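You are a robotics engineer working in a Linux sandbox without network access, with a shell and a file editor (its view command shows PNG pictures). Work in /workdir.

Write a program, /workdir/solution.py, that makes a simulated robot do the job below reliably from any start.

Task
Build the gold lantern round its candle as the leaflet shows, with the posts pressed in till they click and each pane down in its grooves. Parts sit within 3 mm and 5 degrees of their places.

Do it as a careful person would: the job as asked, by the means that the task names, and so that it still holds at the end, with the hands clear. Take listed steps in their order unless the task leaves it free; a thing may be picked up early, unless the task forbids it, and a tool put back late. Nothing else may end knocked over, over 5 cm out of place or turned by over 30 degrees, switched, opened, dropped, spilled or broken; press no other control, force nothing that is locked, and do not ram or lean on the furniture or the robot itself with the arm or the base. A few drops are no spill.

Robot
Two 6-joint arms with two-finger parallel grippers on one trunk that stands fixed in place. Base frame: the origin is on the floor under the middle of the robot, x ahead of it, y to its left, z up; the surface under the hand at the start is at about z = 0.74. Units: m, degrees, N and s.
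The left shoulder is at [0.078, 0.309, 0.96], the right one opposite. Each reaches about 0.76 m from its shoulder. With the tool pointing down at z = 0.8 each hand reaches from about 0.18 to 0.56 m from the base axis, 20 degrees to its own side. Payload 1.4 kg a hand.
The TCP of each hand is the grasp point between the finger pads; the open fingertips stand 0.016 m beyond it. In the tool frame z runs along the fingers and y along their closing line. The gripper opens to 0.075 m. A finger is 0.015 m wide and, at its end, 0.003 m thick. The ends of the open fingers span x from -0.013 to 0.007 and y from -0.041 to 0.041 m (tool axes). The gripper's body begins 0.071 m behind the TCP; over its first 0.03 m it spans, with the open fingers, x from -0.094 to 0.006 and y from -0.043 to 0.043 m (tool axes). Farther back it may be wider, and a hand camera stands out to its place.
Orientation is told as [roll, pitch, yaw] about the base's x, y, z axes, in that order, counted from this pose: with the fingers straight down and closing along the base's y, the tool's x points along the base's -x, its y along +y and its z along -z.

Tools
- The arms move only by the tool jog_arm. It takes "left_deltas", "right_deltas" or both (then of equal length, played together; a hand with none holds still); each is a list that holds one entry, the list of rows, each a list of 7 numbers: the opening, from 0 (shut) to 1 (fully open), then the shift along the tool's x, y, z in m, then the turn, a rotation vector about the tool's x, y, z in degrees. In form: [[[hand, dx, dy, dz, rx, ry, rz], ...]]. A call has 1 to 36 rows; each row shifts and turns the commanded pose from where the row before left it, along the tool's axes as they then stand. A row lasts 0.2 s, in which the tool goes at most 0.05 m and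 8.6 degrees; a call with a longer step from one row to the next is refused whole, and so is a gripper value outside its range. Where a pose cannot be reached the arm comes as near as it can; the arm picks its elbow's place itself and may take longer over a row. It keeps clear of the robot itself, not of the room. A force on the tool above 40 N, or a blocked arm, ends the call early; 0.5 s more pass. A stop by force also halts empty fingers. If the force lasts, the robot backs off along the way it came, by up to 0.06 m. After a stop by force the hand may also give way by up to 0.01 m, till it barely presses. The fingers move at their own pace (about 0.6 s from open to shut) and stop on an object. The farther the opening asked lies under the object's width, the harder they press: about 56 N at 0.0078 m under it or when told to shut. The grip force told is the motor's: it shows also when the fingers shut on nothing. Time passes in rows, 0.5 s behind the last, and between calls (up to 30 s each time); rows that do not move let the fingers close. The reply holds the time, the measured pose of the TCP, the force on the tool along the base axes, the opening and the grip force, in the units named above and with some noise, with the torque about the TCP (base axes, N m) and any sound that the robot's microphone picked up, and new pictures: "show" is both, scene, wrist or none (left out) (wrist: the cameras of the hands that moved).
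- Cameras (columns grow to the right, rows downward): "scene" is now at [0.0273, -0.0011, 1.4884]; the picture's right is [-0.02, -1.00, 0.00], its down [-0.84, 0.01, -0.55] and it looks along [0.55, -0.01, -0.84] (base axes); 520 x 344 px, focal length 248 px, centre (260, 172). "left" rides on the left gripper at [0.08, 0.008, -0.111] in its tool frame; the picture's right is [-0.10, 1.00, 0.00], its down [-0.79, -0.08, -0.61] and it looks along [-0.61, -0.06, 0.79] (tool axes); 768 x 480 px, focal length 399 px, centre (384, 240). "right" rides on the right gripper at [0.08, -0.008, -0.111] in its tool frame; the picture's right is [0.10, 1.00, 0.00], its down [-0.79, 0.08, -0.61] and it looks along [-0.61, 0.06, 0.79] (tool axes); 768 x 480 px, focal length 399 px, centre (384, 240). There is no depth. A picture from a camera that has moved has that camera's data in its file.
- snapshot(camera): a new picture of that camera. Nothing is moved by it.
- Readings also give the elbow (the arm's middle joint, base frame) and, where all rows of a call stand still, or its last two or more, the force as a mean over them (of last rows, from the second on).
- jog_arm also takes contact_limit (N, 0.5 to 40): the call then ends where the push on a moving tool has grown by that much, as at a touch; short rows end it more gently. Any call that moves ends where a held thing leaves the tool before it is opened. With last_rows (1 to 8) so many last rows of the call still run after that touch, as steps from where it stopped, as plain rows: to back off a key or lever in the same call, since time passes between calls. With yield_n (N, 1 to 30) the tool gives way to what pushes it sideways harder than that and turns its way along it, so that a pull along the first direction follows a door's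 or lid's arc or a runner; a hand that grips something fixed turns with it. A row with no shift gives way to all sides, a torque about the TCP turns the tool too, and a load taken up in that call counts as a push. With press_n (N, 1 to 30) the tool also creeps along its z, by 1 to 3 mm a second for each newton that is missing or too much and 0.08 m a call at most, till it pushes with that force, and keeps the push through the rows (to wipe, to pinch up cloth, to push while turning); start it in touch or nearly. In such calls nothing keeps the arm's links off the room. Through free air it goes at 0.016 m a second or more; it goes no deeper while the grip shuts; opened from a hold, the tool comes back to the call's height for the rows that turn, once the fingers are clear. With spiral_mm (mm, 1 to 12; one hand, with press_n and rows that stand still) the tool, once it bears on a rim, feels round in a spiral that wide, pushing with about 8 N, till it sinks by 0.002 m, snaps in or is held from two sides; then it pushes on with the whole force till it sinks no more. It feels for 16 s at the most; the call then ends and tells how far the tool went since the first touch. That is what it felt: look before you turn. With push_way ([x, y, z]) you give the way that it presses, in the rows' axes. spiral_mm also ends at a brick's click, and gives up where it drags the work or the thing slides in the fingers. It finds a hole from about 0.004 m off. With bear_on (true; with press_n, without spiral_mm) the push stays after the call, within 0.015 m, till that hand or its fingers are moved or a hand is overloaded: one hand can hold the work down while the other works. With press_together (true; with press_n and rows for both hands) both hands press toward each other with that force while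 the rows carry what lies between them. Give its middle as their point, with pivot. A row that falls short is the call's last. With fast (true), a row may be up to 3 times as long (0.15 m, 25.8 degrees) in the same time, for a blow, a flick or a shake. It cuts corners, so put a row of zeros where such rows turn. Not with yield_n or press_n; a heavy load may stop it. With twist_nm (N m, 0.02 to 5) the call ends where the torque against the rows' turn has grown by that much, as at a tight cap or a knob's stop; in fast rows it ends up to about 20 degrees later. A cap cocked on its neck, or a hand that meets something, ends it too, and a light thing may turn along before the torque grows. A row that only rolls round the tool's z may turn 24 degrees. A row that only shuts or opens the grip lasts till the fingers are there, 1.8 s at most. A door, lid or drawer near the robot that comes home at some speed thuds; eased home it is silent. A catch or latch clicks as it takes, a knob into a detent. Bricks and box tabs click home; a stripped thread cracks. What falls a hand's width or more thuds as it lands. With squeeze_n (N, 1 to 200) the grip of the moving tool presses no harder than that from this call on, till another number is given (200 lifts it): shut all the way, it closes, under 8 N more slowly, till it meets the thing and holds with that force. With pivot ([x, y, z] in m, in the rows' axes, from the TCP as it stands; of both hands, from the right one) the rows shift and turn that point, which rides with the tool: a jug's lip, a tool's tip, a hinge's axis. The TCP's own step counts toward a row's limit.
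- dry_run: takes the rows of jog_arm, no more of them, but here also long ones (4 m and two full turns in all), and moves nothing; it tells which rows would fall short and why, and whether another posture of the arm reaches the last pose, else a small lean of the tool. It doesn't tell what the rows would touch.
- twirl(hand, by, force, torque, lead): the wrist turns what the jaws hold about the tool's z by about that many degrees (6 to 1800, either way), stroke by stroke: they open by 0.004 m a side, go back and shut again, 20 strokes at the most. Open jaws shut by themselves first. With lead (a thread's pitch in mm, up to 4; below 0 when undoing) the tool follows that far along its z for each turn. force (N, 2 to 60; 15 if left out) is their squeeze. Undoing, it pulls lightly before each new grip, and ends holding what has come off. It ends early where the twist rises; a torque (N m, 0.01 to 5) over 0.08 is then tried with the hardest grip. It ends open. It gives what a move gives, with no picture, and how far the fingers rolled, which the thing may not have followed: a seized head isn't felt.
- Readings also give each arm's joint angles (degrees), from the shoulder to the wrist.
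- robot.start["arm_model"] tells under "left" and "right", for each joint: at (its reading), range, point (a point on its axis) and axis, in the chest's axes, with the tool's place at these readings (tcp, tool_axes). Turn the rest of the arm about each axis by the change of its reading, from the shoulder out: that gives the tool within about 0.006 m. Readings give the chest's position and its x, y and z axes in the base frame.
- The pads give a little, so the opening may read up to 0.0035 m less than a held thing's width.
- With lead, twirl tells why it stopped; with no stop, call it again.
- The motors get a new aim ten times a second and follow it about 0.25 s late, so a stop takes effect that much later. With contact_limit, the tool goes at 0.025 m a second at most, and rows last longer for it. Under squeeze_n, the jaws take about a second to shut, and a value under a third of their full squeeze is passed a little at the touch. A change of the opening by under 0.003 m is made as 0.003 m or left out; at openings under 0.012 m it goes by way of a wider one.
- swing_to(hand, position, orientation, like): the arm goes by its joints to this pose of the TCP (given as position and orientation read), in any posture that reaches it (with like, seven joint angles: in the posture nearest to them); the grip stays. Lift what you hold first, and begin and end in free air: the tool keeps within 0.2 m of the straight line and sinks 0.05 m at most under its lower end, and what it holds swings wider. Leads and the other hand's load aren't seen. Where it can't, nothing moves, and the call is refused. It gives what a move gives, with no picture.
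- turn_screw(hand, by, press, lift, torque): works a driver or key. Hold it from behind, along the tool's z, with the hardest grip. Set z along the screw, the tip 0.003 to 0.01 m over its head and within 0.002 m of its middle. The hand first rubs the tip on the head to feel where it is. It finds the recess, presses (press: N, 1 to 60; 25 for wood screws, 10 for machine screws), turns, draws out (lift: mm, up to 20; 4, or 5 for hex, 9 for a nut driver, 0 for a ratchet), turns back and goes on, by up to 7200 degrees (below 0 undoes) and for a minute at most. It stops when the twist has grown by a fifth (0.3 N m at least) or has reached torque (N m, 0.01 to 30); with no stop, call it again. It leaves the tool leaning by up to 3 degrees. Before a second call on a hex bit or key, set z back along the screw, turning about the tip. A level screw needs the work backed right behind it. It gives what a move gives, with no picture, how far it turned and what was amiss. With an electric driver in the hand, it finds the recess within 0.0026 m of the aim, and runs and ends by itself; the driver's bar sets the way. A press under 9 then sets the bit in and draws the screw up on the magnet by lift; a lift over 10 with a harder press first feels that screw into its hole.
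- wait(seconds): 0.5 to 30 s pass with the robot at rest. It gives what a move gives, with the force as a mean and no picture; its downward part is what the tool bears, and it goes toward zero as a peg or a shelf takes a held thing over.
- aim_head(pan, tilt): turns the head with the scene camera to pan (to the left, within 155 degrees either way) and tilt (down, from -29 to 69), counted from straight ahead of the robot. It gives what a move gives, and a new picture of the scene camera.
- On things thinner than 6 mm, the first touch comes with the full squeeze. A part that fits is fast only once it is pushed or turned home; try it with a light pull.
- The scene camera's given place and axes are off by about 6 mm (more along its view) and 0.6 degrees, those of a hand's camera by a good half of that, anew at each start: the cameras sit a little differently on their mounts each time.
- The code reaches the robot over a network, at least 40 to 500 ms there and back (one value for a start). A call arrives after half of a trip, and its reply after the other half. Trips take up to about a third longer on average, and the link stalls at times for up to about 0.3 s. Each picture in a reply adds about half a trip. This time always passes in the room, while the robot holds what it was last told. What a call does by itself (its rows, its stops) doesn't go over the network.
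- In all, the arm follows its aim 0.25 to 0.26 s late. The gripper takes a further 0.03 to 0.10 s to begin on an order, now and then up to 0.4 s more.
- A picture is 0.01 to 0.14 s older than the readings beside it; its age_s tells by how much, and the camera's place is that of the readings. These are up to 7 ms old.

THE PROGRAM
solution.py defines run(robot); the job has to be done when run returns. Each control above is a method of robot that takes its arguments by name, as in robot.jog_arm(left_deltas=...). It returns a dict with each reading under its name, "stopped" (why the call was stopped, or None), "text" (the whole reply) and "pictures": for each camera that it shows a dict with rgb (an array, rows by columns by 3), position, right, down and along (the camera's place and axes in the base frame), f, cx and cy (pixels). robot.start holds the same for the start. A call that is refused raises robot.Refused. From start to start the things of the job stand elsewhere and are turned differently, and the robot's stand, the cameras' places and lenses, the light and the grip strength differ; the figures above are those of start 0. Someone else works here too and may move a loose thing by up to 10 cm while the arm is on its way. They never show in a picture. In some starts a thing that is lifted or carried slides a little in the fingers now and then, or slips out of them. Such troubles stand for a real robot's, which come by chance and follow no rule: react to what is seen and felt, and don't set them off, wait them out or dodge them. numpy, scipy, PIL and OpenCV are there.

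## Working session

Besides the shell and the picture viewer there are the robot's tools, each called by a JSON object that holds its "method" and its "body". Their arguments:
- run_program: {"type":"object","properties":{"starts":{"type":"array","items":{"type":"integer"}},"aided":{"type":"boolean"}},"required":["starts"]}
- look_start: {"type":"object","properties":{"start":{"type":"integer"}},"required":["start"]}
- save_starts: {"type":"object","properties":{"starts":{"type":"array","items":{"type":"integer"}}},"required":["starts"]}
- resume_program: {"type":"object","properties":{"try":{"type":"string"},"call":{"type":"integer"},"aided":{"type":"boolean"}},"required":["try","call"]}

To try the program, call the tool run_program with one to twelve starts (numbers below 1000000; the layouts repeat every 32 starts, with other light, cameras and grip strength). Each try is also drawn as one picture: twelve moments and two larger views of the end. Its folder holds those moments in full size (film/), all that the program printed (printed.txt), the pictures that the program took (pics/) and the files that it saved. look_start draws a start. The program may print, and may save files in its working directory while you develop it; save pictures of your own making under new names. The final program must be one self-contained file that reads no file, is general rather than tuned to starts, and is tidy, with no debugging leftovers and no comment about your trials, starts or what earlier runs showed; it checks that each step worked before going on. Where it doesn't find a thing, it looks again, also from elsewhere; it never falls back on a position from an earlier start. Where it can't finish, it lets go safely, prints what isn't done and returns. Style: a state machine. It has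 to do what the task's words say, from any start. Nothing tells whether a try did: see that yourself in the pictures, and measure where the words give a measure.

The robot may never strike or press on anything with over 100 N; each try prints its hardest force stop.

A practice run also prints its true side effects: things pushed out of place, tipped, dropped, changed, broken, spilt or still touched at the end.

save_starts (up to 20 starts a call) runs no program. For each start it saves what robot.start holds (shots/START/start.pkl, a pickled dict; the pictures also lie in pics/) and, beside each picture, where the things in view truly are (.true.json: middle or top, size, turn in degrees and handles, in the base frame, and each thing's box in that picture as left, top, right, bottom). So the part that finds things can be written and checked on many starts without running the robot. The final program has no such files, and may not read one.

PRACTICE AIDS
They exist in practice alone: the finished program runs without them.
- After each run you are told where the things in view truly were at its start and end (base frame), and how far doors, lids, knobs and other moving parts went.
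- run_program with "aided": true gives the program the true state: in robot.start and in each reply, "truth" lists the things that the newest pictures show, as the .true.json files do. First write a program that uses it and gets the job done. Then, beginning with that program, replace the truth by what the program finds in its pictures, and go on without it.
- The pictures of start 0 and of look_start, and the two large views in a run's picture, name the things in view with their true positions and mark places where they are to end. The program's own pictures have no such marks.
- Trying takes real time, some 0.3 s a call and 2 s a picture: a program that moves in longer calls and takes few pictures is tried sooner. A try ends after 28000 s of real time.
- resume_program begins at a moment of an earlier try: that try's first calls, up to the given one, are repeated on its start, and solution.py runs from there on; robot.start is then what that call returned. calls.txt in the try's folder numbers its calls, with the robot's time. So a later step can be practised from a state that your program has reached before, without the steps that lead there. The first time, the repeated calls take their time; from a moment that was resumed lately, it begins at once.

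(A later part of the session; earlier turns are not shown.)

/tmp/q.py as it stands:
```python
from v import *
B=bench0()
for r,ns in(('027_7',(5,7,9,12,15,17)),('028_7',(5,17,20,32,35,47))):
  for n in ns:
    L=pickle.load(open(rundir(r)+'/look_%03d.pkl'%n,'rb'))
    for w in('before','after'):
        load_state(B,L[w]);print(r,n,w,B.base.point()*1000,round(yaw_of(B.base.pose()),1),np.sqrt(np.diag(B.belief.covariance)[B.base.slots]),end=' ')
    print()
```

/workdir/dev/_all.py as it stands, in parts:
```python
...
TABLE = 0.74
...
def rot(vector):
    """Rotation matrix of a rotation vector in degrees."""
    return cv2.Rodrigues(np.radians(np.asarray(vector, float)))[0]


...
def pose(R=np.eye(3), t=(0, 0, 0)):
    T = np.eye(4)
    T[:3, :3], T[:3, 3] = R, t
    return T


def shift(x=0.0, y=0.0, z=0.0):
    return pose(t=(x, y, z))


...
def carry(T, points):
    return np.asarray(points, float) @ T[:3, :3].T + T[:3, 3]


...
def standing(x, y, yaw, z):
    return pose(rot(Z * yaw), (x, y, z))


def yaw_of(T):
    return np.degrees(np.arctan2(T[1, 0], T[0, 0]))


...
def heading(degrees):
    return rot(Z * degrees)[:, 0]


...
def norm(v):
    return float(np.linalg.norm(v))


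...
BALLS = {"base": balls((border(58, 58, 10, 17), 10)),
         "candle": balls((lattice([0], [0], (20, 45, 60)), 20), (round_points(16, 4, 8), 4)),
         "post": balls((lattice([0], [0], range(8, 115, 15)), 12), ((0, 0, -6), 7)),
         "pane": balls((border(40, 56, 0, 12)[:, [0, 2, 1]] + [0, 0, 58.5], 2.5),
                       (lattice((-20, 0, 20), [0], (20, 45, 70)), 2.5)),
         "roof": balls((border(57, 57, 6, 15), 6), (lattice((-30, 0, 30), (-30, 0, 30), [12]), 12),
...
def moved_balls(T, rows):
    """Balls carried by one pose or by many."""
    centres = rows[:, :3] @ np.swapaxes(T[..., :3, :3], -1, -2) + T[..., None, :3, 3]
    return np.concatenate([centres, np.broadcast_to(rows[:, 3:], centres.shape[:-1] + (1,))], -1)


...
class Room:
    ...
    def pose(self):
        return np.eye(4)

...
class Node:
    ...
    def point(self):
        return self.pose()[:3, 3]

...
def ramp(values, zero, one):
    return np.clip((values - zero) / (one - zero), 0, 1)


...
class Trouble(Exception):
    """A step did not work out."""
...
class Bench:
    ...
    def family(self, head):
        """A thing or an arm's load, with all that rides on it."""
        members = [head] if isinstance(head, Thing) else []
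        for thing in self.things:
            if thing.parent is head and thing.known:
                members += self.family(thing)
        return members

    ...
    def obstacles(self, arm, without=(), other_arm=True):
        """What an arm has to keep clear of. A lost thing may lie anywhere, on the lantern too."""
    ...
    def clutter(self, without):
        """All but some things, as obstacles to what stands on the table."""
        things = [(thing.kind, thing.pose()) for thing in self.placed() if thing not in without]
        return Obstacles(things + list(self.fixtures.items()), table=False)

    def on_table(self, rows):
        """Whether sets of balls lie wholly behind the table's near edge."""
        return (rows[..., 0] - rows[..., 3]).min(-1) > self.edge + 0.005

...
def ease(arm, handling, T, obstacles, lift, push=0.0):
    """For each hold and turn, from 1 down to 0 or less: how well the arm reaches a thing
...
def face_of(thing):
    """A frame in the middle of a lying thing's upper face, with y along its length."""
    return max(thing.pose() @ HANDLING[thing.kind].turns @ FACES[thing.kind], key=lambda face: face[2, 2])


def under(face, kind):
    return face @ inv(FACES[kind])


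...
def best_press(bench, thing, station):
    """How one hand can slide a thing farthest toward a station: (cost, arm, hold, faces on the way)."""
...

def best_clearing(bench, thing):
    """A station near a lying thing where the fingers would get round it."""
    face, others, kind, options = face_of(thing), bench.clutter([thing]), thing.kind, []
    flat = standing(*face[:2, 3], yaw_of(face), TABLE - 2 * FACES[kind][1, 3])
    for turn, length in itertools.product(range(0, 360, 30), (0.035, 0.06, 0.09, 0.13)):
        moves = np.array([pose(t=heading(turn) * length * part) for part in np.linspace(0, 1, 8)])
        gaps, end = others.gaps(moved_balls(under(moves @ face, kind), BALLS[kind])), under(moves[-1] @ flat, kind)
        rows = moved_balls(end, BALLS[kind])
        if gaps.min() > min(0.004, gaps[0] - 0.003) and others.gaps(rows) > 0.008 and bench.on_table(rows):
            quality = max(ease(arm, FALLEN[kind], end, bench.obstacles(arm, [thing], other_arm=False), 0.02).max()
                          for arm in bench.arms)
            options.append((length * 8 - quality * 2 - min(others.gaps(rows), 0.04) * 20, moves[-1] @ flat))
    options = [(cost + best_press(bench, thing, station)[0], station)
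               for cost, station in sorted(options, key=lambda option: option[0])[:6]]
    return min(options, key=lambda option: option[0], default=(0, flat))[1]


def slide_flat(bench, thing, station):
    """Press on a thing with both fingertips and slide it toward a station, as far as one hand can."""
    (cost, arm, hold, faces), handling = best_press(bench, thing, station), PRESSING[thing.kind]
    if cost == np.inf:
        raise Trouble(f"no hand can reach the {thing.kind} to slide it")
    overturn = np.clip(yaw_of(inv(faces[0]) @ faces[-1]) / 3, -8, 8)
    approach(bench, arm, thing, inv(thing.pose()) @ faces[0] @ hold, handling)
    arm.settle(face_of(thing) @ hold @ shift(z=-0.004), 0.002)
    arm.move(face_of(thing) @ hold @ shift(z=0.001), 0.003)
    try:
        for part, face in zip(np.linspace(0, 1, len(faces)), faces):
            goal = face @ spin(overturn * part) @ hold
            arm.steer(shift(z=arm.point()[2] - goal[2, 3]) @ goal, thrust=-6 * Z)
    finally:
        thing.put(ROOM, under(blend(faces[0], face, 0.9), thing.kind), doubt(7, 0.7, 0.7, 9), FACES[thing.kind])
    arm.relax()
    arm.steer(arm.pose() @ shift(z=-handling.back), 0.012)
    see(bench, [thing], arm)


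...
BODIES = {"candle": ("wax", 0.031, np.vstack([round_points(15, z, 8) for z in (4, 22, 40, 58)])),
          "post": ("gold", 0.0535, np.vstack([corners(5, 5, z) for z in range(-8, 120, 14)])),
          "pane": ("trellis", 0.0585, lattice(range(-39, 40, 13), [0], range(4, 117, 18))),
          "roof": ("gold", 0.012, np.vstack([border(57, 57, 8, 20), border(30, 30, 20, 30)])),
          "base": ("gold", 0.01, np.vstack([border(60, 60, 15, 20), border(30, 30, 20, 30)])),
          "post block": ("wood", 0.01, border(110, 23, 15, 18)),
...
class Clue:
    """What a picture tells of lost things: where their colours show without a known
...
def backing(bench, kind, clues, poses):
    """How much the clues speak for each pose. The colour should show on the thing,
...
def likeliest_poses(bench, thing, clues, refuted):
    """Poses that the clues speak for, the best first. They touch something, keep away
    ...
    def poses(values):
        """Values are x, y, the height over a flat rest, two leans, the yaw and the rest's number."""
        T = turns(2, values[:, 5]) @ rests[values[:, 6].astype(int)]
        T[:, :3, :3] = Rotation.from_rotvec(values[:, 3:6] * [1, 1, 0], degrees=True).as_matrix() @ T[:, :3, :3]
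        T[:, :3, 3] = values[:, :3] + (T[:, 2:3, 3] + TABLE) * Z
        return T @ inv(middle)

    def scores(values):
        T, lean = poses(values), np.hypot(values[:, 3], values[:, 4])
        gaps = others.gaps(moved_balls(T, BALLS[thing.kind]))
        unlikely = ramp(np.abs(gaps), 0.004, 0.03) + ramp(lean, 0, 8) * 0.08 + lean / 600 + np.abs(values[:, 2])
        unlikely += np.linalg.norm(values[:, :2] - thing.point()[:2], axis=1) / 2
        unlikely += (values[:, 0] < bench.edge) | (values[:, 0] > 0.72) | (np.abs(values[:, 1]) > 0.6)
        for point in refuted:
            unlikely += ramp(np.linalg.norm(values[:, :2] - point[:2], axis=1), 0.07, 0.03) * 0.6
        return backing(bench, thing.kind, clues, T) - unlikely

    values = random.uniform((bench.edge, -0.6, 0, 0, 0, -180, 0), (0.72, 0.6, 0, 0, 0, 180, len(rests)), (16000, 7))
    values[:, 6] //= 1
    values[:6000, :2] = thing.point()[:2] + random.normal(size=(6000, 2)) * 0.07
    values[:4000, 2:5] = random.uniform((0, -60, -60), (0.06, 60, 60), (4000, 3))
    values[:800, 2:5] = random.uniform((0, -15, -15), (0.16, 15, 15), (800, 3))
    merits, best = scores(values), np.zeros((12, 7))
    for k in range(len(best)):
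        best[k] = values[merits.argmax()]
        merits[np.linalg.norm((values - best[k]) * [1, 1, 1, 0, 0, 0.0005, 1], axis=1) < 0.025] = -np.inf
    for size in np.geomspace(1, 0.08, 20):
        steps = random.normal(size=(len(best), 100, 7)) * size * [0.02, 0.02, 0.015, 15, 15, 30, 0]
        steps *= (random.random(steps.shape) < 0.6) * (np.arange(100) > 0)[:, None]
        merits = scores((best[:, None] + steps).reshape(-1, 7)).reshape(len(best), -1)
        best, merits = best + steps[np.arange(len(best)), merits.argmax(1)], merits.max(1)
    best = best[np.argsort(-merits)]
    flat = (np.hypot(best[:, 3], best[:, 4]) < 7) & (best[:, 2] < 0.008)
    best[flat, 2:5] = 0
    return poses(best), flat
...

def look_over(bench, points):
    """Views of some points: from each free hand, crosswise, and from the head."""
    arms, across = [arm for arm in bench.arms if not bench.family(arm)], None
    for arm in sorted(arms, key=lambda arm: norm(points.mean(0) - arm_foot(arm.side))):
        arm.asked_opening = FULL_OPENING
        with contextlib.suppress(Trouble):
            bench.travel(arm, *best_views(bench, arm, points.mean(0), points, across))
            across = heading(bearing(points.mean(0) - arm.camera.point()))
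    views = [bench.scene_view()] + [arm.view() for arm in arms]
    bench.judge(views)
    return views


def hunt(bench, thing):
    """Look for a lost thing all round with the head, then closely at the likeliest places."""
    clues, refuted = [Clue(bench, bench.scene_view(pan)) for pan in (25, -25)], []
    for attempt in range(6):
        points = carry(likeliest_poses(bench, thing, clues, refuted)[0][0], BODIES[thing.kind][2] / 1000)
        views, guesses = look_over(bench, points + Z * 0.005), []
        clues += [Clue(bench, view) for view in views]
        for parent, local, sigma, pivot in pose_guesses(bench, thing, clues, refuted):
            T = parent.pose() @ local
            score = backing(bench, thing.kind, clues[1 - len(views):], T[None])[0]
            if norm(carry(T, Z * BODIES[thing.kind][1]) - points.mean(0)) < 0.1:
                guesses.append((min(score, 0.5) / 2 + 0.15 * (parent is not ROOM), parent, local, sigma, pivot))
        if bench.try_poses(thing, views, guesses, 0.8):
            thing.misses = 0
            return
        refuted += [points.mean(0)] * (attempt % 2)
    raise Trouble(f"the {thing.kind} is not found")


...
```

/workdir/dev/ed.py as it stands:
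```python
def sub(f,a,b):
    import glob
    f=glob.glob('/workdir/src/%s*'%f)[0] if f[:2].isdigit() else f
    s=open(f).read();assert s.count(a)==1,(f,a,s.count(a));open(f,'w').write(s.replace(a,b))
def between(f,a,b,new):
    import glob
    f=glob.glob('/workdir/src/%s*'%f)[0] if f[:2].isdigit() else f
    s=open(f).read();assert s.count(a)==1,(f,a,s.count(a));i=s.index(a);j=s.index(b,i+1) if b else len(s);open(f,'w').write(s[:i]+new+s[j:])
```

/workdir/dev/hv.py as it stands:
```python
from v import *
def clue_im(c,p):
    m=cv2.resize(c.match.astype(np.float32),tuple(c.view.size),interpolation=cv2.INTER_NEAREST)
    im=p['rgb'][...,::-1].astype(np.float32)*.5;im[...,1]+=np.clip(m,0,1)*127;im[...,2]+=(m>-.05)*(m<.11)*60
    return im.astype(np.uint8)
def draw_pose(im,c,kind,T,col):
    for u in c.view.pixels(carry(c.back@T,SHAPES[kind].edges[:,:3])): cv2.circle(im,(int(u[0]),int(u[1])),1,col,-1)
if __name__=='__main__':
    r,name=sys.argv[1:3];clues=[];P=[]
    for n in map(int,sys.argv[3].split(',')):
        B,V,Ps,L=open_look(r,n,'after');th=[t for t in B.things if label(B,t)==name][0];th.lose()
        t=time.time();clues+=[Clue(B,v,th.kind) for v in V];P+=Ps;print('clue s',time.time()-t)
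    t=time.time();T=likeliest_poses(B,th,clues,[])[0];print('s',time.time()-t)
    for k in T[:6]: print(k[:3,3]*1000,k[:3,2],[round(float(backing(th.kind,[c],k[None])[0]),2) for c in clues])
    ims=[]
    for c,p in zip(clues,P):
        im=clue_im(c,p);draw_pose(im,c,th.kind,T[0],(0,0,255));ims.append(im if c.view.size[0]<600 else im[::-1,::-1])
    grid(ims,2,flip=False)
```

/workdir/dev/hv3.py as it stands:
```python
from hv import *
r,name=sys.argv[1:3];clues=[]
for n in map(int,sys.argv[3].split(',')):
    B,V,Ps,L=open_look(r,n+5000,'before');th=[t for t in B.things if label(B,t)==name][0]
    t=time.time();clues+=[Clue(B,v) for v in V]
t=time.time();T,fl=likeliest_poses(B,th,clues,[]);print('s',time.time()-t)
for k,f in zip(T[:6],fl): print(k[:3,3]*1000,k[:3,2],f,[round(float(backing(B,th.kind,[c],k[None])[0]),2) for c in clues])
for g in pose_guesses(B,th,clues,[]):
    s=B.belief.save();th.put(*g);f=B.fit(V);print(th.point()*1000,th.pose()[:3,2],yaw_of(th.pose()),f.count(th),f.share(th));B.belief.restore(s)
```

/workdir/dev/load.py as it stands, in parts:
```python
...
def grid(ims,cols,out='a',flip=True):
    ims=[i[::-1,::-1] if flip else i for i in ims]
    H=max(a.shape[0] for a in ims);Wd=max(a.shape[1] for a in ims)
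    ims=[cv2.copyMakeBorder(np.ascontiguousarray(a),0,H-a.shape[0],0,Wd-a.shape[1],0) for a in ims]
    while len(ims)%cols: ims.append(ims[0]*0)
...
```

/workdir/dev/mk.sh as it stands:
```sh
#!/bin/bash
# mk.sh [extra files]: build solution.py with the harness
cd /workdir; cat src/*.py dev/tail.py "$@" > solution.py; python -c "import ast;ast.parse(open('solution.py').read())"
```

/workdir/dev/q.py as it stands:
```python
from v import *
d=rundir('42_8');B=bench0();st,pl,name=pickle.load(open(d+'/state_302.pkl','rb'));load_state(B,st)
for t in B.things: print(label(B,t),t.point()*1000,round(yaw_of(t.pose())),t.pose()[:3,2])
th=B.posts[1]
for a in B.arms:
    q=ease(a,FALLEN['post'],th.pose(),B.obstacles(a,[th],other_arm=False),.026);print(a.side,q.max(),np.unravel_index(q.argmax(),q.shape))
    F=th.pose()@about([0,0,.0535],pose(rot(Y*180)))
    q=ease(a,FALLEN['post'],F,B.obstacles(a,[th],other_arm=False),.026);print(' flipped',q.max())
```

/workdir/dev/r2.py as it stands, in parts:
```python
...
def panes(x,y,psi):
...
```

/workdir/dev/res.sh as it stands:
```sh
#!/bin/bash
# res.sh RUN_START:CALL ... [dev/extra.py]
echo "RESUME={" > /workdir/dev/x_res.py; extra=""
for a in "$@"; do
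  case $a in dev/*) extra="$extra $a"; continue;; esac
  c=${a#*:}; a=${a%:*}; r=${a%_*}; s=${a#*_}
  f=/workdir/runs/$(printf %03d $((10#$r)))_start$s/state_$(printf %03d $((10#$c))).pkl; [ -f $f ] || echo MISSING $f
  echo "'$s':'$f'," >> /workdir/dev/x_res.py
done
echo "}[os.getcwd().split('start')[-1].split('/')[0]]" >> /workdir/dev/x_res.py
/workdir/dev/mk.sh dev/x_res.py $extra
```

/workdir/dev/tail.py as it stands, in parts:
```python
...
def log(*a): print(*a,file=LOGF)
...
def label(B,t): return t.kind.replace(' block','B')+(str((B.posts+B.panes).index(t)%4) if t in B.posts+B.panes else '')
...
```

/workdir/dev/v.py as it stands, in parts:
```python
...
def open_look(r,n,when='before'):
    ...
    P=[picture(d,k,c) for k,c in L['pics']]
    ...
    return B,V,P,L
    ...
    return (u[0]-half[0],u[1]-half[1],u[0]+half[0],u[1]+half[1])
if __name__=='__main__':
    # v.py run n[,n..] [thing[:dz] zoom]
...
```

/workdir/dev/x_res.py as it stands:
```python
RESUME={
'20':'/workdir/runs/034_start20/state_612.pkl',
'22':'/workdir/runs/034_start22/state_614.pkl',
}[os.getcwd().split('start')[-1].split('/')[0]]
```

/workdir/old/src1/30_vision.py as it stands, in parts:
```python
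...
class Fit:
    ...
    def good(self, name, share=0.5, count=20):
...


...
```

View /workdir/view/a.png

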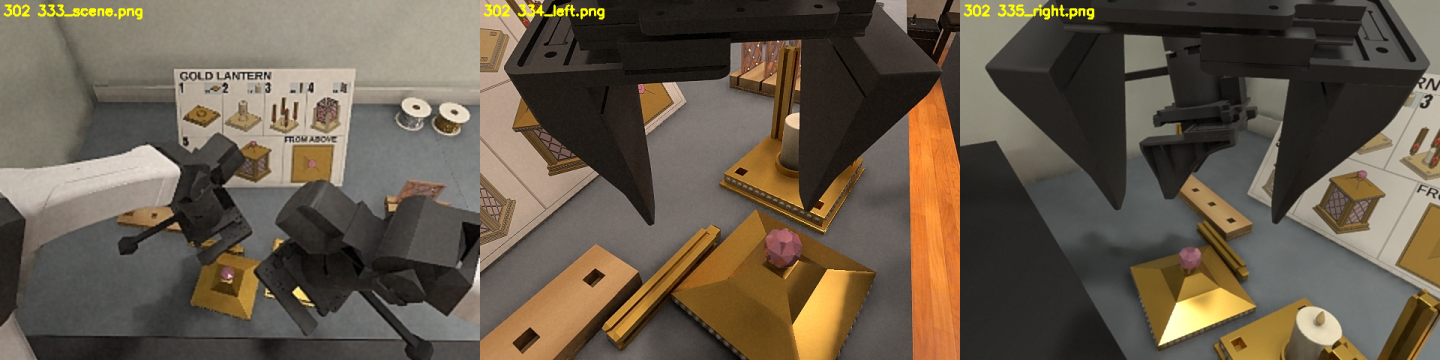

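```bash
cd /workdir/dev; cat > e.py <<'E'
from ed import *
between('57','def best_clearing','def slide_flat','''def best_clearing(bench, thing):
    """A station near a lying thing where the fingers would get round it, with little rubbing on the way."""
    face, others, kind, options = face_of(thing), bench.clutter([thing]), thing.kind, []
    flat = standing(*face[:2, 3], yaw_of(face), TABLE - 2 * FACES[kind][1, 3])
    for turn, length in itertools.product(range(0, 360, 15), (0.035, 0.06, 0.09, 0.13)):
        moves = np.array([pose(t=heading(yaw_of(face) + turn) * length * part) for part in np.linspace(0, 1, 8)])
        gaps, end = others.gaps(moved_balls(under(moves @ face, kind), BALLS[kind])), under(moves[-1] @ flat, kind)
        rows, rub = moved_balls(end, BALLS[kind]), max(min(0.004, gaps[0]) - gaps.min(), 0)
        if rub < 0.012 and others.gaps(rows) > 0.004 and bench.on_table(rows):
            quality = max(ease(arm, FALLEN[kind], end, bench.obstacles(arm, [thing], other_arm=False), 0.02).max()
                          for arm in bench.arms)
            cost = length * 8 + rub * 150 - quality * 2 - min(others.gaps(rows), 0.04) * 20
            options.append((cost, moves[-1] @ flat))
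    if not options:
        raise Trouble(f"there is no room to slide the {kind} into")
    options = [(cost + best_press(bench, thing, station)[0], station)
               for cost, station in sorted(options, key=lambda option: option[0])[:6]]
    return min(options, key=lambda option: option[0])[1]


''')
sub('58','''    values = random.uniform((bench.edge, -0.6, 0, 0, 0, -180, 0), (0.72, 0.6, 0, 0, 0, 180, len(rests)), (16000, 7))
    values[:, 6] //= 1
    values[:6000, :2] = thing.point()[:2] + random.normal(size=(6000, 2)) * 0.07
    values[:4000, 2:5] = random.uniform((0, -60, -60), (0.06, 60, 60), (4000, 3))
    values[:800, 2:5] = random.uniform((0, -15, -15), (0.16, 15, 15), (800, 3))
''','''    values = random.uniform((bench.edge, -0.6, 0, 0, 0, -180, 0), (0.72, 0.6, 0, 0, 0, 180, len(rests)), (20000, 7))
    values[:, 6] //= 1
    values[:10000, :2] = thing.point()[:2] + random.normal(size=(10000, 2)) * 0.07
    values[:8000, 2:5] = random.uniform((0, -60, -60), (0.06, 60, 60), (8000, 3))
    values[:4000, :2] = bench.base.point()[:2] + random.normal(size=(4000, 2)) * 0.035
    values[:4000, 2:5] *= np.c_[np.full(4000, 2.7), random.random((4000, 1)) * [1, 1]]
''')
E
python e.py; python hv3.py 42_1 pane2 820;python hv3.py 42_1 pane2 828; cat >> q.py <<'E'
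t=time.time();S=best_clearing(B,th);print(S[:3,3],time.time()-t);o=best_press(B,th,S);print(o[0],o[1].side,o[3][-1][:3,3])
E
python q.py | tail -2
```

```text
s 1.7842943668365479
[ 408.36 -220.38  764.97] [-0.01  0.    1.  ] False [-0.06, 0.77, -0.14]
[418.1  -84.45 742.  ] [-1. -0.  0.] True [0.0, 0.0, -0.01]
[418.15 -84.24 742.  ] [-1.    0.02  0.  ] True [0.0, 0.0, -0.02]
[298.77 -85.22 742.  ] [ 1. -0.  0.] True [0.0, 0.0, -0.06]
[304.99 -88.41 742.  ] [1.   0.08 0.  ] True [0.0, 0.0, -0.02]
[417.14 -78.95 742.  ] [-1.   -0.04  0.  ] True [0.0, 0.0, 0.0]
[416.18 -75.55 741.99] [-1.   -0.06  0.  ] -86.83727076690862 19 1.0
[300.95 -81.23 742.02] [ 1.    0.03 -0.  ] 91.62297509677818 17 0.8235294117647058
[417.71 -76.21 741.96] [-1.   -0.05 -0.  ] -87.26279378086863 14 1.0
[ 348.27 -122.14  741.97] [-0.05  1.    0.  ] -177.2008354166533 19 0.9473684210526315
[337.81  -6.66 742.  ] [ 0.12 -0.99 -0.  ] 7.032283935002256 22 0.4090909090909091
[ 353.08 -121.84  741.94] [-0.05  1.    0.  ] -177.00231825021527 16 1.0
[ 363.84 -100.43  759.27] [0.01 0.01 1.  ] -177.72373418841843 169 0.40236686390532544
s 1.753779649734497
[ 402.01 -215.74  765.61] [ 0.01 -0.01  1.  ] False [-0.04, 0.77, -0.09]
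[415.91 -77.2  742.  ] [-1.   -0.06  0.  ] True [0.0, 0.0, 0.0]
[302.46 -85.49 742.  ] [1.   0.05 0.  ] True [0.0, 0.0, 0.0]
[417.31 -80.3  742.  ] [-1.   -0.03  0.  ] True [0.0, 0.0, 0.0]
[298.91 -81.69 742.  ] [ 1.   -0.04  0.  ] True [0.0, 0.0, -0.06]
[416.16 -77.4  742.  ] [-1.   -0.06  0.  ] True [0.0, 0.0, 0.0]
[299.87 -82.25 742.04] [ 1.    0.06 -0.  ] 93.4532301287039 18 0.8888888888888888
[300.93 -82.02 741.96] [1.   0.05 0.  ] 93.08771079976485 18 1.0
[299.45 -81.5  742.02] [ 1.   -0.03  0.  ] 88.4366620341676 28 0.17857142857142858
[341.45  -5.2  741.99] [ 0.05 -1.   -0.  ] 2.9016557319371787 17 1.0
[423.8  -61.4  742.01] [-0.98 -0.18 -0.  ] -79.57351537021266 3 1.0
[ 362.52 -100.72  759.58] [-0.03  0.01  1.  ] -177.8251791731482 156 0.40384615384615385
[0.39 0.   0.76] 1.143164873123169
-1.5855718163322159 right [0.39 0.   0.76]
```

```bash
cd /workdir/dev; cat > hr.py <<'E'
# regression of the hunt's guesses on recorded finds
from v import *
import re
def cases():
    out=[]
    for f in sorted(glob.glob(W+'runs/0[2-9]*/log.txt')):
        if int(f.split('runs/')[1][:3])<26: continue
        tries=[]
        for l in open(f):
            m=re.match(r'\s+TRY (\w+) (\S+) (\d+)/(\S+)',l)
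            if m: tries.append((m[1],int(m[3]),float(m[4]),'place' in l))
            m=re.match(r'\s*(\d+) t (NOT)?FOUND \[([^\]]*)\]',l)
            if m:
                if not m[2] and any(c>80 and s>.7 and not p for _,c,s,p in tries): out.append((f.split('/')[-2].replace('start',''),int(m[1]),tries[0][0],np.array(m[3].split(),float)/1000))
                tries=[]
    return out+[('042_3',531,'pane2',np.array([.462,-.245,.791])),('042_26',623,'pane1',np.array([.4935,.098,.742])),('042_1',820,'pane2',np.array([.381,-.108,.908])),('042_1',828,'pane2',np.array([.381,-.108,.908]))]
if __name__=='__main__':
    tot=[]
    for r,n,name,mid in cases()[int(sys.argv[1])::int(sys.argv[2])]:
        try: B,V,Ps,L=open_look(r,n+5000,'before')
        except Exception as e: print(r,n,'skip',repr(e)[:40]);continue
        th=[t for t in B.things if label(B,t)==name][0];B.random=np.random.default_rng(n)
        clues=[Clue(B,v) for v in V];T,fl=likeliest_poses(B,th,clues,[])
        d=np.array([norm(carry(k,Z*BODIES[th.kind][1])-mid)*1000 for k in T]);good=np.flatnonzero(d<18)
        tot.append(good[0] if len(good) else 99)
        if tot[-1]: print(r,n,name,'rank',tot[-1],'d0 %.0f'%d[0],'best %.0f'%d.min(),flush=True)
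    print(len(tot),'first',np.mean(np.array(tot)==0),'among',np.mean(np.array(tot)<6))
E
(python hr.py 0 2 > /tmp/h0 & python hr.py 1 2 > /tmp/h1; wait); cat /tmp/h0 /tmp/h1
```

```text
035_61 609 base rank 99 d0 21 best 21
036_61 24 roof rank 99 d0 207 best 205
038_20 12 skip AssertionError(('/workdir/runs/038_start
042_1 828 pane2 rank 99 d0 141 best 141
25 first 0.88 among 0.88
026_3 197 post0 rank 99 d0 23 best 22
039_22 12 skip AssertionError(('/workdir/runs/039_start
042_3 247 post2 rank 99 d0 231 best 86
042_1 820 pane2 rank 99 d0 131 best 131
24 first 0.875 among 0.875
```

```bash
cd /workdir/dev; cat > e.py <<'E'
from ed import *
sub('58','''    def scores(values):
        T, lean = poses(values), np.hypot(values[:, 3], values[:, 4])
        gaps = others.gaps(moved_balls(T, BALLS[thing.kind]))
        unlikely = ramp(np.abs(gaps), 0.004, 0.03) + ramp(lean, 0, 8) * 0.08 + lean / 600 + np.abs(values[:, 2])
''','''    def scores(values, fuss=1.0):
        T, lean = poses(values), np.hypot(values[:, 3], values[:, 4])
        rows = moved_balls(T, BALLS[thing.kind])
        gaps = np.minimum(others.gaps(rows), others.gaps(rows + [0, 0, 0.008, 0]) * 2 + 0.008)
        unlikely = ramp(np.abs(gaps), 0.004, 0.03) + ramp(lean, 0, 8) * 0.08 + lean / 900 + np.abs(values[:, 2]) * 0.6
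''')
sub('58','''clues, T) - unlikely
''','''clues, T) - unlikely * fuss
''')
sub('58','''    merits, best = scores(values), np.zeros((12, 7))
    for k in range(len(best)):
        best[k] = values[merits.argmax()]
        merits[np.linalg.norm((values - best[k]) * [1, 1, 1, 0, 0, 0.0005, 1], axis=1) < 0.025] = -np.inf
''','''    merits, best = np.array([scores(values), scores(values, 0.3)]), np.zeros((16, 7))
    for k in range(len(best)):
        best[k] = values[merits[k % 2].argmax()]
        merits[:, np.linalg.norm((values - best[k]) * [1, 1, 1, 0, 0, 0.0005, 1], axis=1) < 0.025] = -np.inf
''')
E
python e.py; python load.py; (python hr.py 0 2 > /tmp/h0 & python hr.py 1 2 > /tmp/h1; wait); cat /tmp/h0 /tmp/h1;  python hv3.py 42_1 pane2 820
```

```text
026_7 312 post0 rank 1 d0 38 best 4
035_61 609 base rank 99 d0 113 best 25
036_61 24 roof rank 11 d0 206 best 10
038_20 12 skip AssertionError(('/workdir/runs/038_start
042_1 828 pane2 rank 99 d0 133 best 127
25 first 0.84 among 0.88
026_3 197 post0 rank 2 d0 31 best 4
039_22 12 skip AssertionError(('/workdir/runs/039_start
042_3 247 post2 rank 99 d0 228 best 43
042_1 820 pane2 rank 99 d0 151 best 37
24 first 0.875 among 0.9166666666666666
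s 4.959184646606445
[ 409.68 -229.77  764.7 ] [-0.01  0.04  1.  ] False [-0.08, 0.79, -0.12]
[ 409.35 -221.77  763.46] [-0. -0.  1.] False [-0.07, 0.74, -0.14]
[ 409.01 -237.83  763.22] [-0.01  0.01  1.  ] False [-0.04, 0.73, -0.13]
[ 405.45 -209.1   768.86] [0. 0. 1.] False [-0.04, 0.65, -0.11]
[ 409.85 -221.45  766.22] [-0.02 -0.01  1.  ] False [-0.03, 0.61, -0.11]
[ 404.18 -316.65  772.01] [0.12 0.99 0.  ] False [0.0, 0.43, -0.1]
[ 413.94 -227.97  767.06] [-0.11 -0.05  0.99] 66.20906979314744 201 0.23383084577114427
[ 413.33 -226.06  762.08] [-0.07  0.05  1.  ] 129.10986354405003 229 0.2794759825327511
[ 407.87 -209.07  762.99] [0.03 0.05 1.  ] 123.46630831443163 219 0.3242009132420091
[ 397.55 -208.55  792.22] [0.   0.03 1.  ] 52.164056729325466 176 0.1590909090909091
[417.24 -77.99 741.92] [-1.   -0.03  0.  ] -88.46597957072409 16 0.875
[300.2  -82.14 741.98] [ 1.    0.06 -0.  ] 93.1944047772232 19 1.0
[ 363.84 -100.43  759.27] [0.01 0.01 1.  ] -177.72373418841843 169 0.40236686390532544
```

```bash
cd /workdir/dev; cat > q.py <<'E'
from v import *
B,V,Ps,L=open_look('42_1',5820,'before');th=B.panes[2];clues=[Clue(B,v) for v in V];oth=B.clutter([th]);oth.floor=TABLE
for a in range(-90,91,15):
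    T=pose(rot(Z*3)@rot(Y*a),(.381,-.108,.908))@shift(z=-.0585)
    print(a,[round(float(backing(B,'pane',[c],T[None])[0]),2) for c in clues],round(float(backing(B,'pane',clues,T[None])[0]),2),oth.gaps(moved_balls(T,BALLS['pane']))*1000)
ims=[np.dstack([(c.maps['pane']+.6)*150]*3).astype(np.uint8) for c in clues]
grid([cv2.resize(i,(480,300),interpolation=0) for i in ims],3,flip=False)
E
python q.py
```

```text
-90 [0.01, 0.03, -0.14] -0.06 -3.6181127655459306
-75 [0.05, 0.19, -0.17] 0.04 -3.6038382339256216
-60 [0.01, 0.05, -0.16] -0.06 -3.5709445838611567
-45 [0.07, 0.14, -0.14] 0.04 -3.5823181468414114
-30 [0.07, 0.01, -0.08] -0.0 -3.6020188506805386
-15 [0.09, 0.06, -0.1] 0.03 -3.6221853547166036
0 [0.08, 0.09, -0.12] 0.03 -3.5992994171985178
15 [0.06, 0.08, -0.05] 0.06 -3.605052302170016
30 [0.06, 0.12, -0.04] 0.09 -3.6467880003290674
45 [0.11, 0.15, -0.04] 0.12 -3.2961485437546827
60 [0.05, 0.21, -0.08] 0.1 -2.639946106267914
75 [0.03, 0.1, -0.07] 0.03 -3.663098735231396
90 [0.01, 0.04, -0.11] -0.03 -3.6181127655459475
```

View /workdir/view/a.png

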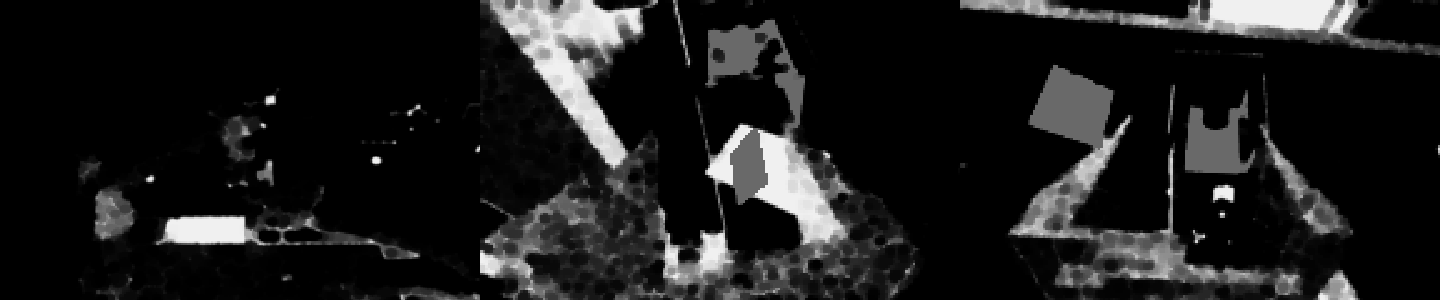

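```bash
cd /workdir/dev; cat > e.py <<'E'
from ed import *
sub('58','''    def scores(values, fuss=1.0):
        T, lean = poses(values), np.hypot(values[:, 3], values[:, 4])
        rows = moved_balls(T, BALLS[thing.kind])
        gaps = np.minimum(others.gaps(rows), others.gaps(rows + [0, 0, 0.008, 0]) * 2 + 0.008)
        unlikely = ramp(np.abs(gaps), 0.004, 0.03) + ramp(lean, 0, 8) * 0.08 + lean / 900 + np.abs(values[:, 2]) * 0.6
''','''    def scores(values, fuss=1.0):
        T, lean = poses(values), np.hypot(values[:, 3], values[:, 4])
        rows = moved_balls(T, BALLS[thing.kind])
        unlikely = ramp(np.abs(others.gaps(rows)), 0.004, 0.03) + ramp(lean, 0, 8) * 0.08 + lean / 900
        unlikely += ramp(others.gaps(rows + [0, 0, 0.01, 0]), -0.006, -0.012) / 2 + np.abs(values[:, 2]) * 0.6
''')
sub('58','''        return backing(bench, thing.kind, clues, T) - unlikely * fuss
''','''        return backing(bench, thing.kind, clues, T) - unlikely * np.c_[fuss]
''')
sub('58','''np.array([scores(values), scores(values, 0.3)]), np.zeros''','''scores(values, [1, 0.3]), np.zeros''')
sub('58','''def look_over(bench, points):
    """Views of some points: from each free hand, crosswise, and from the head."""
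    arms, across = [arm for arm in bench.arms if not bench.family(arm)], None
''','''def look_over(bench, points, across):
    """Views of some points: from the head, from one free hand across a direction, and from the other crosswise."""
    arms = [arm for arm in bench.arms if not bench.family(arm)]
''')
sub('58','''        views, guesses = look_over(bench, points + Z * 0.005), []
''','''        across = heading(bench.random.uniform(0, 180)) if attempt else None
        views, guesses = look_over(bench, points + Z * 0.005, across), []
''')
E
python e.py; python load.py; (python hr.py 0 2 > /tmp/h0 & python hr.py 1 2 > /tmp/h1; wait); cat /tmp/h0 /tmp/h1; cd ..; dev/res.sh 42_17:225 42_26:609 42_3:517 42_1:806 42_8:302 dev/x_stop.py; cat dev/x_stop.py
```

```text
026_7 312 post0 rank 1 d0 38 best 4
035_61 609 base rank 99 d0 112 best 25
036_61 24 roof rank 5 d0 206 best 7
038_20 12 skip AssertionError(('/workdir/runs/038_start
042_1 828 pane2 rank 99 d0 133 best 125
25 first 0.84 among 0.92
026_3 197 post0 rank 99 d0 31 best 21
039_22 12 skip AssertionError(('/workdir/runs/039_start
042_3 247 post2 rank 99 d0 228 best 43
042_1 820 pane2 rank 3 d0 151 best 9
24 first 0.875 among 0.9166666666666666
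_progress=Builder.progress
def progress_(b,part):
    _progress(b,part);print('placed',part.kind);b.decide=lambda:None
Builder.progress=progress_
```

{"method": "resume_program", "body": {"try": "042_start17", "call": 225, "aided": true}}

```text
start 17: the program ran to its end; ended at 998 s after 461 calls; force stops 0; side effects: none; picture: runs/044_start17/film.png
truly, at the start (base frame, m): lantern base middle [0.452, -0.073, 0.754], turned -122.0 degrees; lantern candle middle [0.507, 0.149, 0.78], turned 38.0 degrees; lantern roof middle [0.36, 0.329, 0.776], turned -41.0 degrees; trellis pane middle [0.442, -0.258, 0.804], turned -107.0 degrees; trellis pane middle [0.49, -0.273, 0.804], turned -107.0 degrees; trellis pane middle [0.538, -0.287, 0.804], turned -107.0 degrees; trellis pane middle [0.585, -0.301, 0.804], turned -107.0 degrees; lantern post middle [0.548, 0.406, 0.813], turned -95.0 degrees; lantern post middle [0.542, 0.346, 0.813], turned -95.0 degrees; lantern post middle [0.537, 0.287, 0.813], turned -95.0 degrees; lantern post middle [0.531, 0.227, 0.813], turned -95.0 degrees; large crystal ball middle [0.51, -0.575, 0.757], turned -90.0 degrees; cross arm middle [0.375, -0.725, 0.761], turned -90.0 degrees; slotted block middle [0.514, -0.28, 0.753], turned -107.0 degrees; small crystal ball middle [0.51, -0.66, 0.755], turned -90.0 degrees; post block middle [0.539, 0.316, 0.75], turned -95.0 degrees
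truly, at the end (base frame, m): lantern base middle [0.369, -0.053, 0.754], turned -86.0 degrees; lantern candle middle [0.369, -0.054, 0.8], turned -93.0 degrees; lantern roof middle [0.36, 0.329, 0.776], turned -41.0 degrees; trellis pane middle [0.442, -0.258, 0.804], turned -107.0 degrees; trellis pane middle [0.49, -0.273, 0.804], turned -107.0 degrees; trellis pane middle [0.538, -0.287, 0.804], turned -107.0 degrees; trellis pane middle [0.585, -0.301, 0.804], turned -107.0 degrees; lantern post middle [0.42, -0.098, 0.814], turned -177.0 degrees; lantern post middle [0.324, -0.104, 0.814], turned -177.0 degrees; lantern post middle [0.597, 0.232, 0.749], turned -76.0 degrees; lantern post middle [0.531, 0.227, 0.813], turned -95.0 degrees; slotted block middle [0.514, -0.28, 0.753], turned -107.0 degrees; post block middle [0.539, 0.317, 0.75], turned -95.0 degrees; large crystal ball middle [0.51, -0.575, 0.757], turned -90.0 degrees; cross arm middle [0.375, -0.725, 0.761], turned -90.0 degrees; small crystal ball middle [0.51, -0.66, 0.755], turned -90.0 degrees
2 find Trouble: the left arm did not get there: it came to rest elsewhere
20 set_post Trouble: the post is not seen where it should be
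35 set_post Trouble: the post is not seen where it should be
127 set_post Trouble: the post does not go down into its place
182 set_post Trouble: the post does not go down into its place
241 set_post Trouble: the post does not go down into its place
300 set_post Trouble: the post does not go down into its place
355 set_post Trouble: the post does not go down into its place
417 set_post Trouble: the post does not go down into its place
Trouble: the post does not go down into its place
Not done: post (2), pane (4), roof (1)
calls 461 pics 132 real s 721 cpu 51
```

{"method": "resume_program", "body": {"try": "042_start8", "call": 302, "aided": true}}

```text
start 8: the program ran to its end; ended at 649 s after 195 calls; force stops 0; side effects: none; picture: runs/045_start8/film.png
truly, at the start (base frame, m): lantern base middle [0.421, -0.203, 0.754], turned -19.0 degrees; lantern candle middle [0.278, -0.224, 0.78], turned 179.0 degrees; lantern roof middle [0.299, 0.032, 0.776], turned 76.0 degrees; trellis pane middle [0.34, -0.391, 0.804], turned -98.0 degrees; trellis pane middle [0.39, -0.398, 0.804], turned -98.0 degrees; trellis pane middle [0.439, -0.406, 0.804], turned -98.0 degrees; trellis pane middle [0.489, -0.413, 0.804], turned -98.0 degrees; lantern post middle [0.463, 0.275, 0.813], turned -98.0 degrees; lantern post middle [0.455, 0.216, 0.813], turned -98.0 degrees; lantern post middle [0.447, 0.156, 0.813], turned -98.0 degrees; lantern post middle [0.439, 0.097, 0.813], turned -98.0 degrees; slotted block middle [0.415, -0.402, 0.753], turned -98.0 degrees; post block middle [0.451, 0.186, 0.75], turned -98.0 degrees; large crystal ball middle [0.46, -0.675, 0.757], turned -90.0 degrees; cross arm middle [0.325, -0.825, 0.761],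 turned -90.0 degrees; small crystal ball middle [0.46, -0.76, 0.755], turned -90.0 degrees
truly, at the end (base frame, m): lantern base middle [0.323, -0.127, 0.754], turned -12.0 degrees; lantern candle middle [0.323, -0.127, 0.8], turned 177.0 degrees; lantern roof middle [0.298, 0.032, 0.776], turned 76.0 degrees; trellis pane middle [0.34, -0.391, 0.804], turned -98.0 degrees; trellis pane middle [0.39, -0.398, 0.804], turned -98.0 degrees; trellis pane middle [0.439, -0.406, 0.804], turned -98.0 degrees; trellis pane middle [0.489, -0.413, 0.804], turned -98.0 degrees; lantern post middle [0.463, 0.275, 0.813], turned -97.0 degrees; lantern post middle [0.267, -0.164, 0.814], turned 169.0 degrees; lantern post middle [0.38, -0.089, 0.814], turned -12.0 degrees; lantern post middle [0.361, -0.183, 0.814], turned -103.0 degrees; lantern leaflet middle [0.65, -0.049, 0.873], turned -89.0 degrees; slotted block middle [0.415, -0.402, 0.753], turned -98.0 degrees; post block middle [0.452, 0.186, 0.75], turned -97.0 degrees
37 set_post Trouble: the post is not seen where it should be
placed post
calls 195 pics 45 real s 280 cpu 43
```

{"method": "resume_program", "body": {"try": "042_start26", "call": 609, "aided": true}}

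```text
start 26: the program ran to its end; ended at 1078 s after 102 calls; force stops 0; side effects: none; picture: runs/046_start26/film.png
truly, at the start (base frame, m): lantern base middle [0.538, 0.018, 0.754], turned 93.0 degrees; lantern candle middle [0.502, -0.11, 0.78], turned 179.0 degrees; lantern roof middle [0.417, 0.283, 0.776], turned -59.0 degrees; trellis pane middle [0.395, -0.279, 0.804], turned -73.0 degrees; trellis pane middle [0.443, -0.265, 0.804], turned -73.0 degrees; trellis pane middle [0.491, -0.251, 0.804], turned -73.0 degrees; trellis pane middle [0.539, -0.236, 0.804], turned -73.0 degrees; lantern post middle [0.572, 0.411, 0.813], turned -91.0 degrees; lantern post middle [0.57, 0.351, 0.813], turned -91.0 degrees; lantern post middle [0.569, 0.291, 0.813], turned -91.0 degrees; lantern post middle [0.568, 0.231, 0.813], turned -91.0 degrees; slotted block middle [0.467, -0.258, 0.753], turned -73.0 degrees; large crystal ball middle [0.56, -0.575, 0.757], turned -90.0 degrees; cross arm middle [0.425, -0.725, 0.761], turned -90.0 degrees; post block middle [0.57, 0.321, 0.75], turned -91.0 degrees
truly, at the end (base frame, m): lantern base middle [0.375, -0.055, 0.754], turned 77.0 degrees; lantern candle middle [0.374, -0.055, 0.8], turned -178.0 degrees; lantern roof middle [0.416, 0.282, 0.776], turned -59.0 degrees; trellis pane middle [0.386, -0.008, 0.818], turned -12.0 degrees; trellis pane middle [0.421, -0.066, 0.818], turned -103.0 degrees; trellis pane middle [0.491, -0.251, 0.804], turned -73.0 degrees; trellis pane middle [0.539, -0.236, 0.804], turned -73.0 degrees; lantern post middle [0.432, -0.019, 0.814], turned -13.0 degrees; lantern post middle [0.411, -0.112, 0.814], turned -102.0 degrees; lantern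 post middle [0.318, -0.091, 0.814], turned 167.0 degrees; lantern post middle [0.339, 0.002, 0.814], turned 168.0 degrees; slotted block middle [0.467, -0.258, 0.753], turned -73.0 degrees; lantern leaflet middle [0.73, -0.032, 0.873], turned -92.0 degrees; post block middle [0.569, 0.321, 0.75], turned -91.0 degrees
placed pane
calls 102 pics 25 real s 183 cpu 18
```

{"method": "resume_program", "body": {"try": "042_start3", "call": 517, "aided": true}}

```text
start 3: the program ran to its end; ended at 1037 s after 206 calls; force stops 0; side effects: none; picture: runs/047_start3/film.png
truly, at the start (base frame, m): lantern base middle [0.373, -0.08, 0.754], turned -56.0 degrees; lantern candle middle [0.355, 0.156, 0.78], turned 177.0 degrees; lantern roof middle [0.327, 0.303, 0.776], turned 42.0 degrees; trellis pane middle [0.376, -0.289, 0.804], turned -77.0 degrees; trellis pane middle [0.425, -0.278, 0.804], turned -77.0 degrees; trellis pane middle [0.474, -0.267, 0.804], turned -77.0 degrees; trellis pane middle [0.523, -0.256, 0.804], turned -77.0 degrees; lantern post middle [0.507, 0.376, 0.813], turned -94.0 degrees; lantern post middle [0.503, 0.316, 0.813], turned -94.0 degrees; lantern post middle [0.499, 0.256, 0.813], turned -94.0 degrees; lantern post middle [0.495, 0.196, 0.813], turned -94.0 degrees; slotted block middle [0.449, -0.272, 0.753], turned -77.0 degrees; post block middle [0.501, 0.286, 0.75], turned -94.0 degrees
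truly, at the end (base frame, m): lantern base middle [0.329, -0.052, 0.754], turned -87.0 degrees; lantern candle middle [0.328, -0.052, 0.8], turned -176.0 degrees; lantern roof middle [0.327, 0.303, 0.776], turned 42.0 degrees; trellis pane middle [0.376, -0.05, 0.818], turned 93.0 degrees; trellis pane middle [0.326, -0.004, 0.818], turned 3.0 degrees; trellis pane middle [0.331, -0.1, 0.818], turned -177.0 degrees; trellis pane middle [0.523, -0.251, 0.804], turned -80.0 degrees; lantern post middle [0.379, -0.098, 0.814], turned -87.0 degrees; lantern post middle [0.283, -0.103, 0.814], turned -177.0 degrees; lantern post middle [0.374, -0.002, 0.814], turned -87.0 degrees; lantern post middle [0.278, -0.007, 0.814], turned -177.0 degrees; slotted block middle [0.449, -0.269, 0.753], turned -80.0 degrees; large crystal ball middle [0.41, -0.575, 0.757], turned -90.0 degrees; lantern leaflet middle [0.724, 0.079, 0.873], turned -89.0 degrees
37 set_pane Trouble: the pane is not seen where it should be
92 set_pane Trouble: the pane is not seen where it should be
105 set_pane Trouble: the pane is not seen where it should be
placed pane
calls 206 pics 79 real s 409 cpu 82
```

{"method": "resume_program", "body": {"try": "042_start1", "call": 806, "aided": true}}

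```text
start 1: the program ran to its end; ended at 1195 s after 83 calls; force stops 0; side effects: none; picture: runs/048_start1/film.png
truly, at the start (base frame, m): lantern base middle [0.438, 0.1, 0.754], turned 64.0 degrees; lantern candle middle [0.606, 0.085, 0.78], turned 72.0 degrees; lantern roof middle [0.429, 0.366, 0.776], turned -68.0 degrees; trellis pane middle [0.366, -0.253, 0.804], turned -123.0 degrees; trellis pane middle [0.408, -0.28, 0.804], turned -123.0 degrees; trellis pane middle [0.45, -0.307, 0.804], turned -123.0 degrees; trellis pane middle [0.492, -0.335, 0.804], turned -123.0 degrees; lantern post middle [0.649, 0.358, 0.813], turned -87.0 degrees; lantern post middle [0.652, 0.298, 0.813], turned -87.0 degrees; lantern post middle [0.655, 0.238, 0.813], turned -87.0 degrees; lantern post middle [0.658, 0.178, 0.813], turned -87.0 degrees; slotted block middle [0.429, -0.294, 0.753], turned -123.0 degrees; large crystal ball middle [0.56, -0.575, 0.757], turned -90.0 degrees; cross arm middle [0.425, -0.725, 0.761], turned -90.0 degrees
truly, at the end (base frame, m): lantern base middle [0.37, -0.059, 0.754], turned 93.0 degrees; lantern candle middle [0.37, -0.058, 0.8], turned 61.0 degrees; lantern roof middle [0.429, 0.366, 0.776], turned -68.0 degrees; trellis pane middle [0.368, -0.255, 0.804], turned -123.0 degrees; trellis pane middle [0.367, -0.011, 0.818], turned -177.0 degrees; trellis pane middle [0.417, -0.057, 0.818], turned -87.0 degrees; lantern post middle [0.324, -0.109, 0.814], turned -177.0 degrees; lantern post middle [0.42, -0.104, 0.814], turned -86.0 degrees; lantern post middle [0.415, -0.008, 0.814], turned -86.0 degrees; lantern post middle [0.319, -0.013, 0.814], turned -176.0 degrees; slotted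 block middle [0.429, -0.294, 0.753], turned -123.0 degrees; large crystal ball middle [0.56, -0.575, 0.757], turned -90.0 degrees
20 set_pane Trouble: the pane is not seen where it should be
31 set_pane Trouble: no hand can take a pane to its place
39 set_pane Trouble: no hand can take a pane to its place
46 set_pane Trouble: no hand can take a pane to its place
53 set_pane Trouble: no hand can take a pane to its place
60 set_pane Trouble: no hand can take a pane to its place
69 set_pane Trouble: no hand can take a pane to its place
76 set_pane Trouble: no hand can take a pane to its place
83 set_pane Trouble: no hand can take a pane to its place
Not done: pane (2), roof (1)
calls 83 pics 58 real s 119 cpu 23
```

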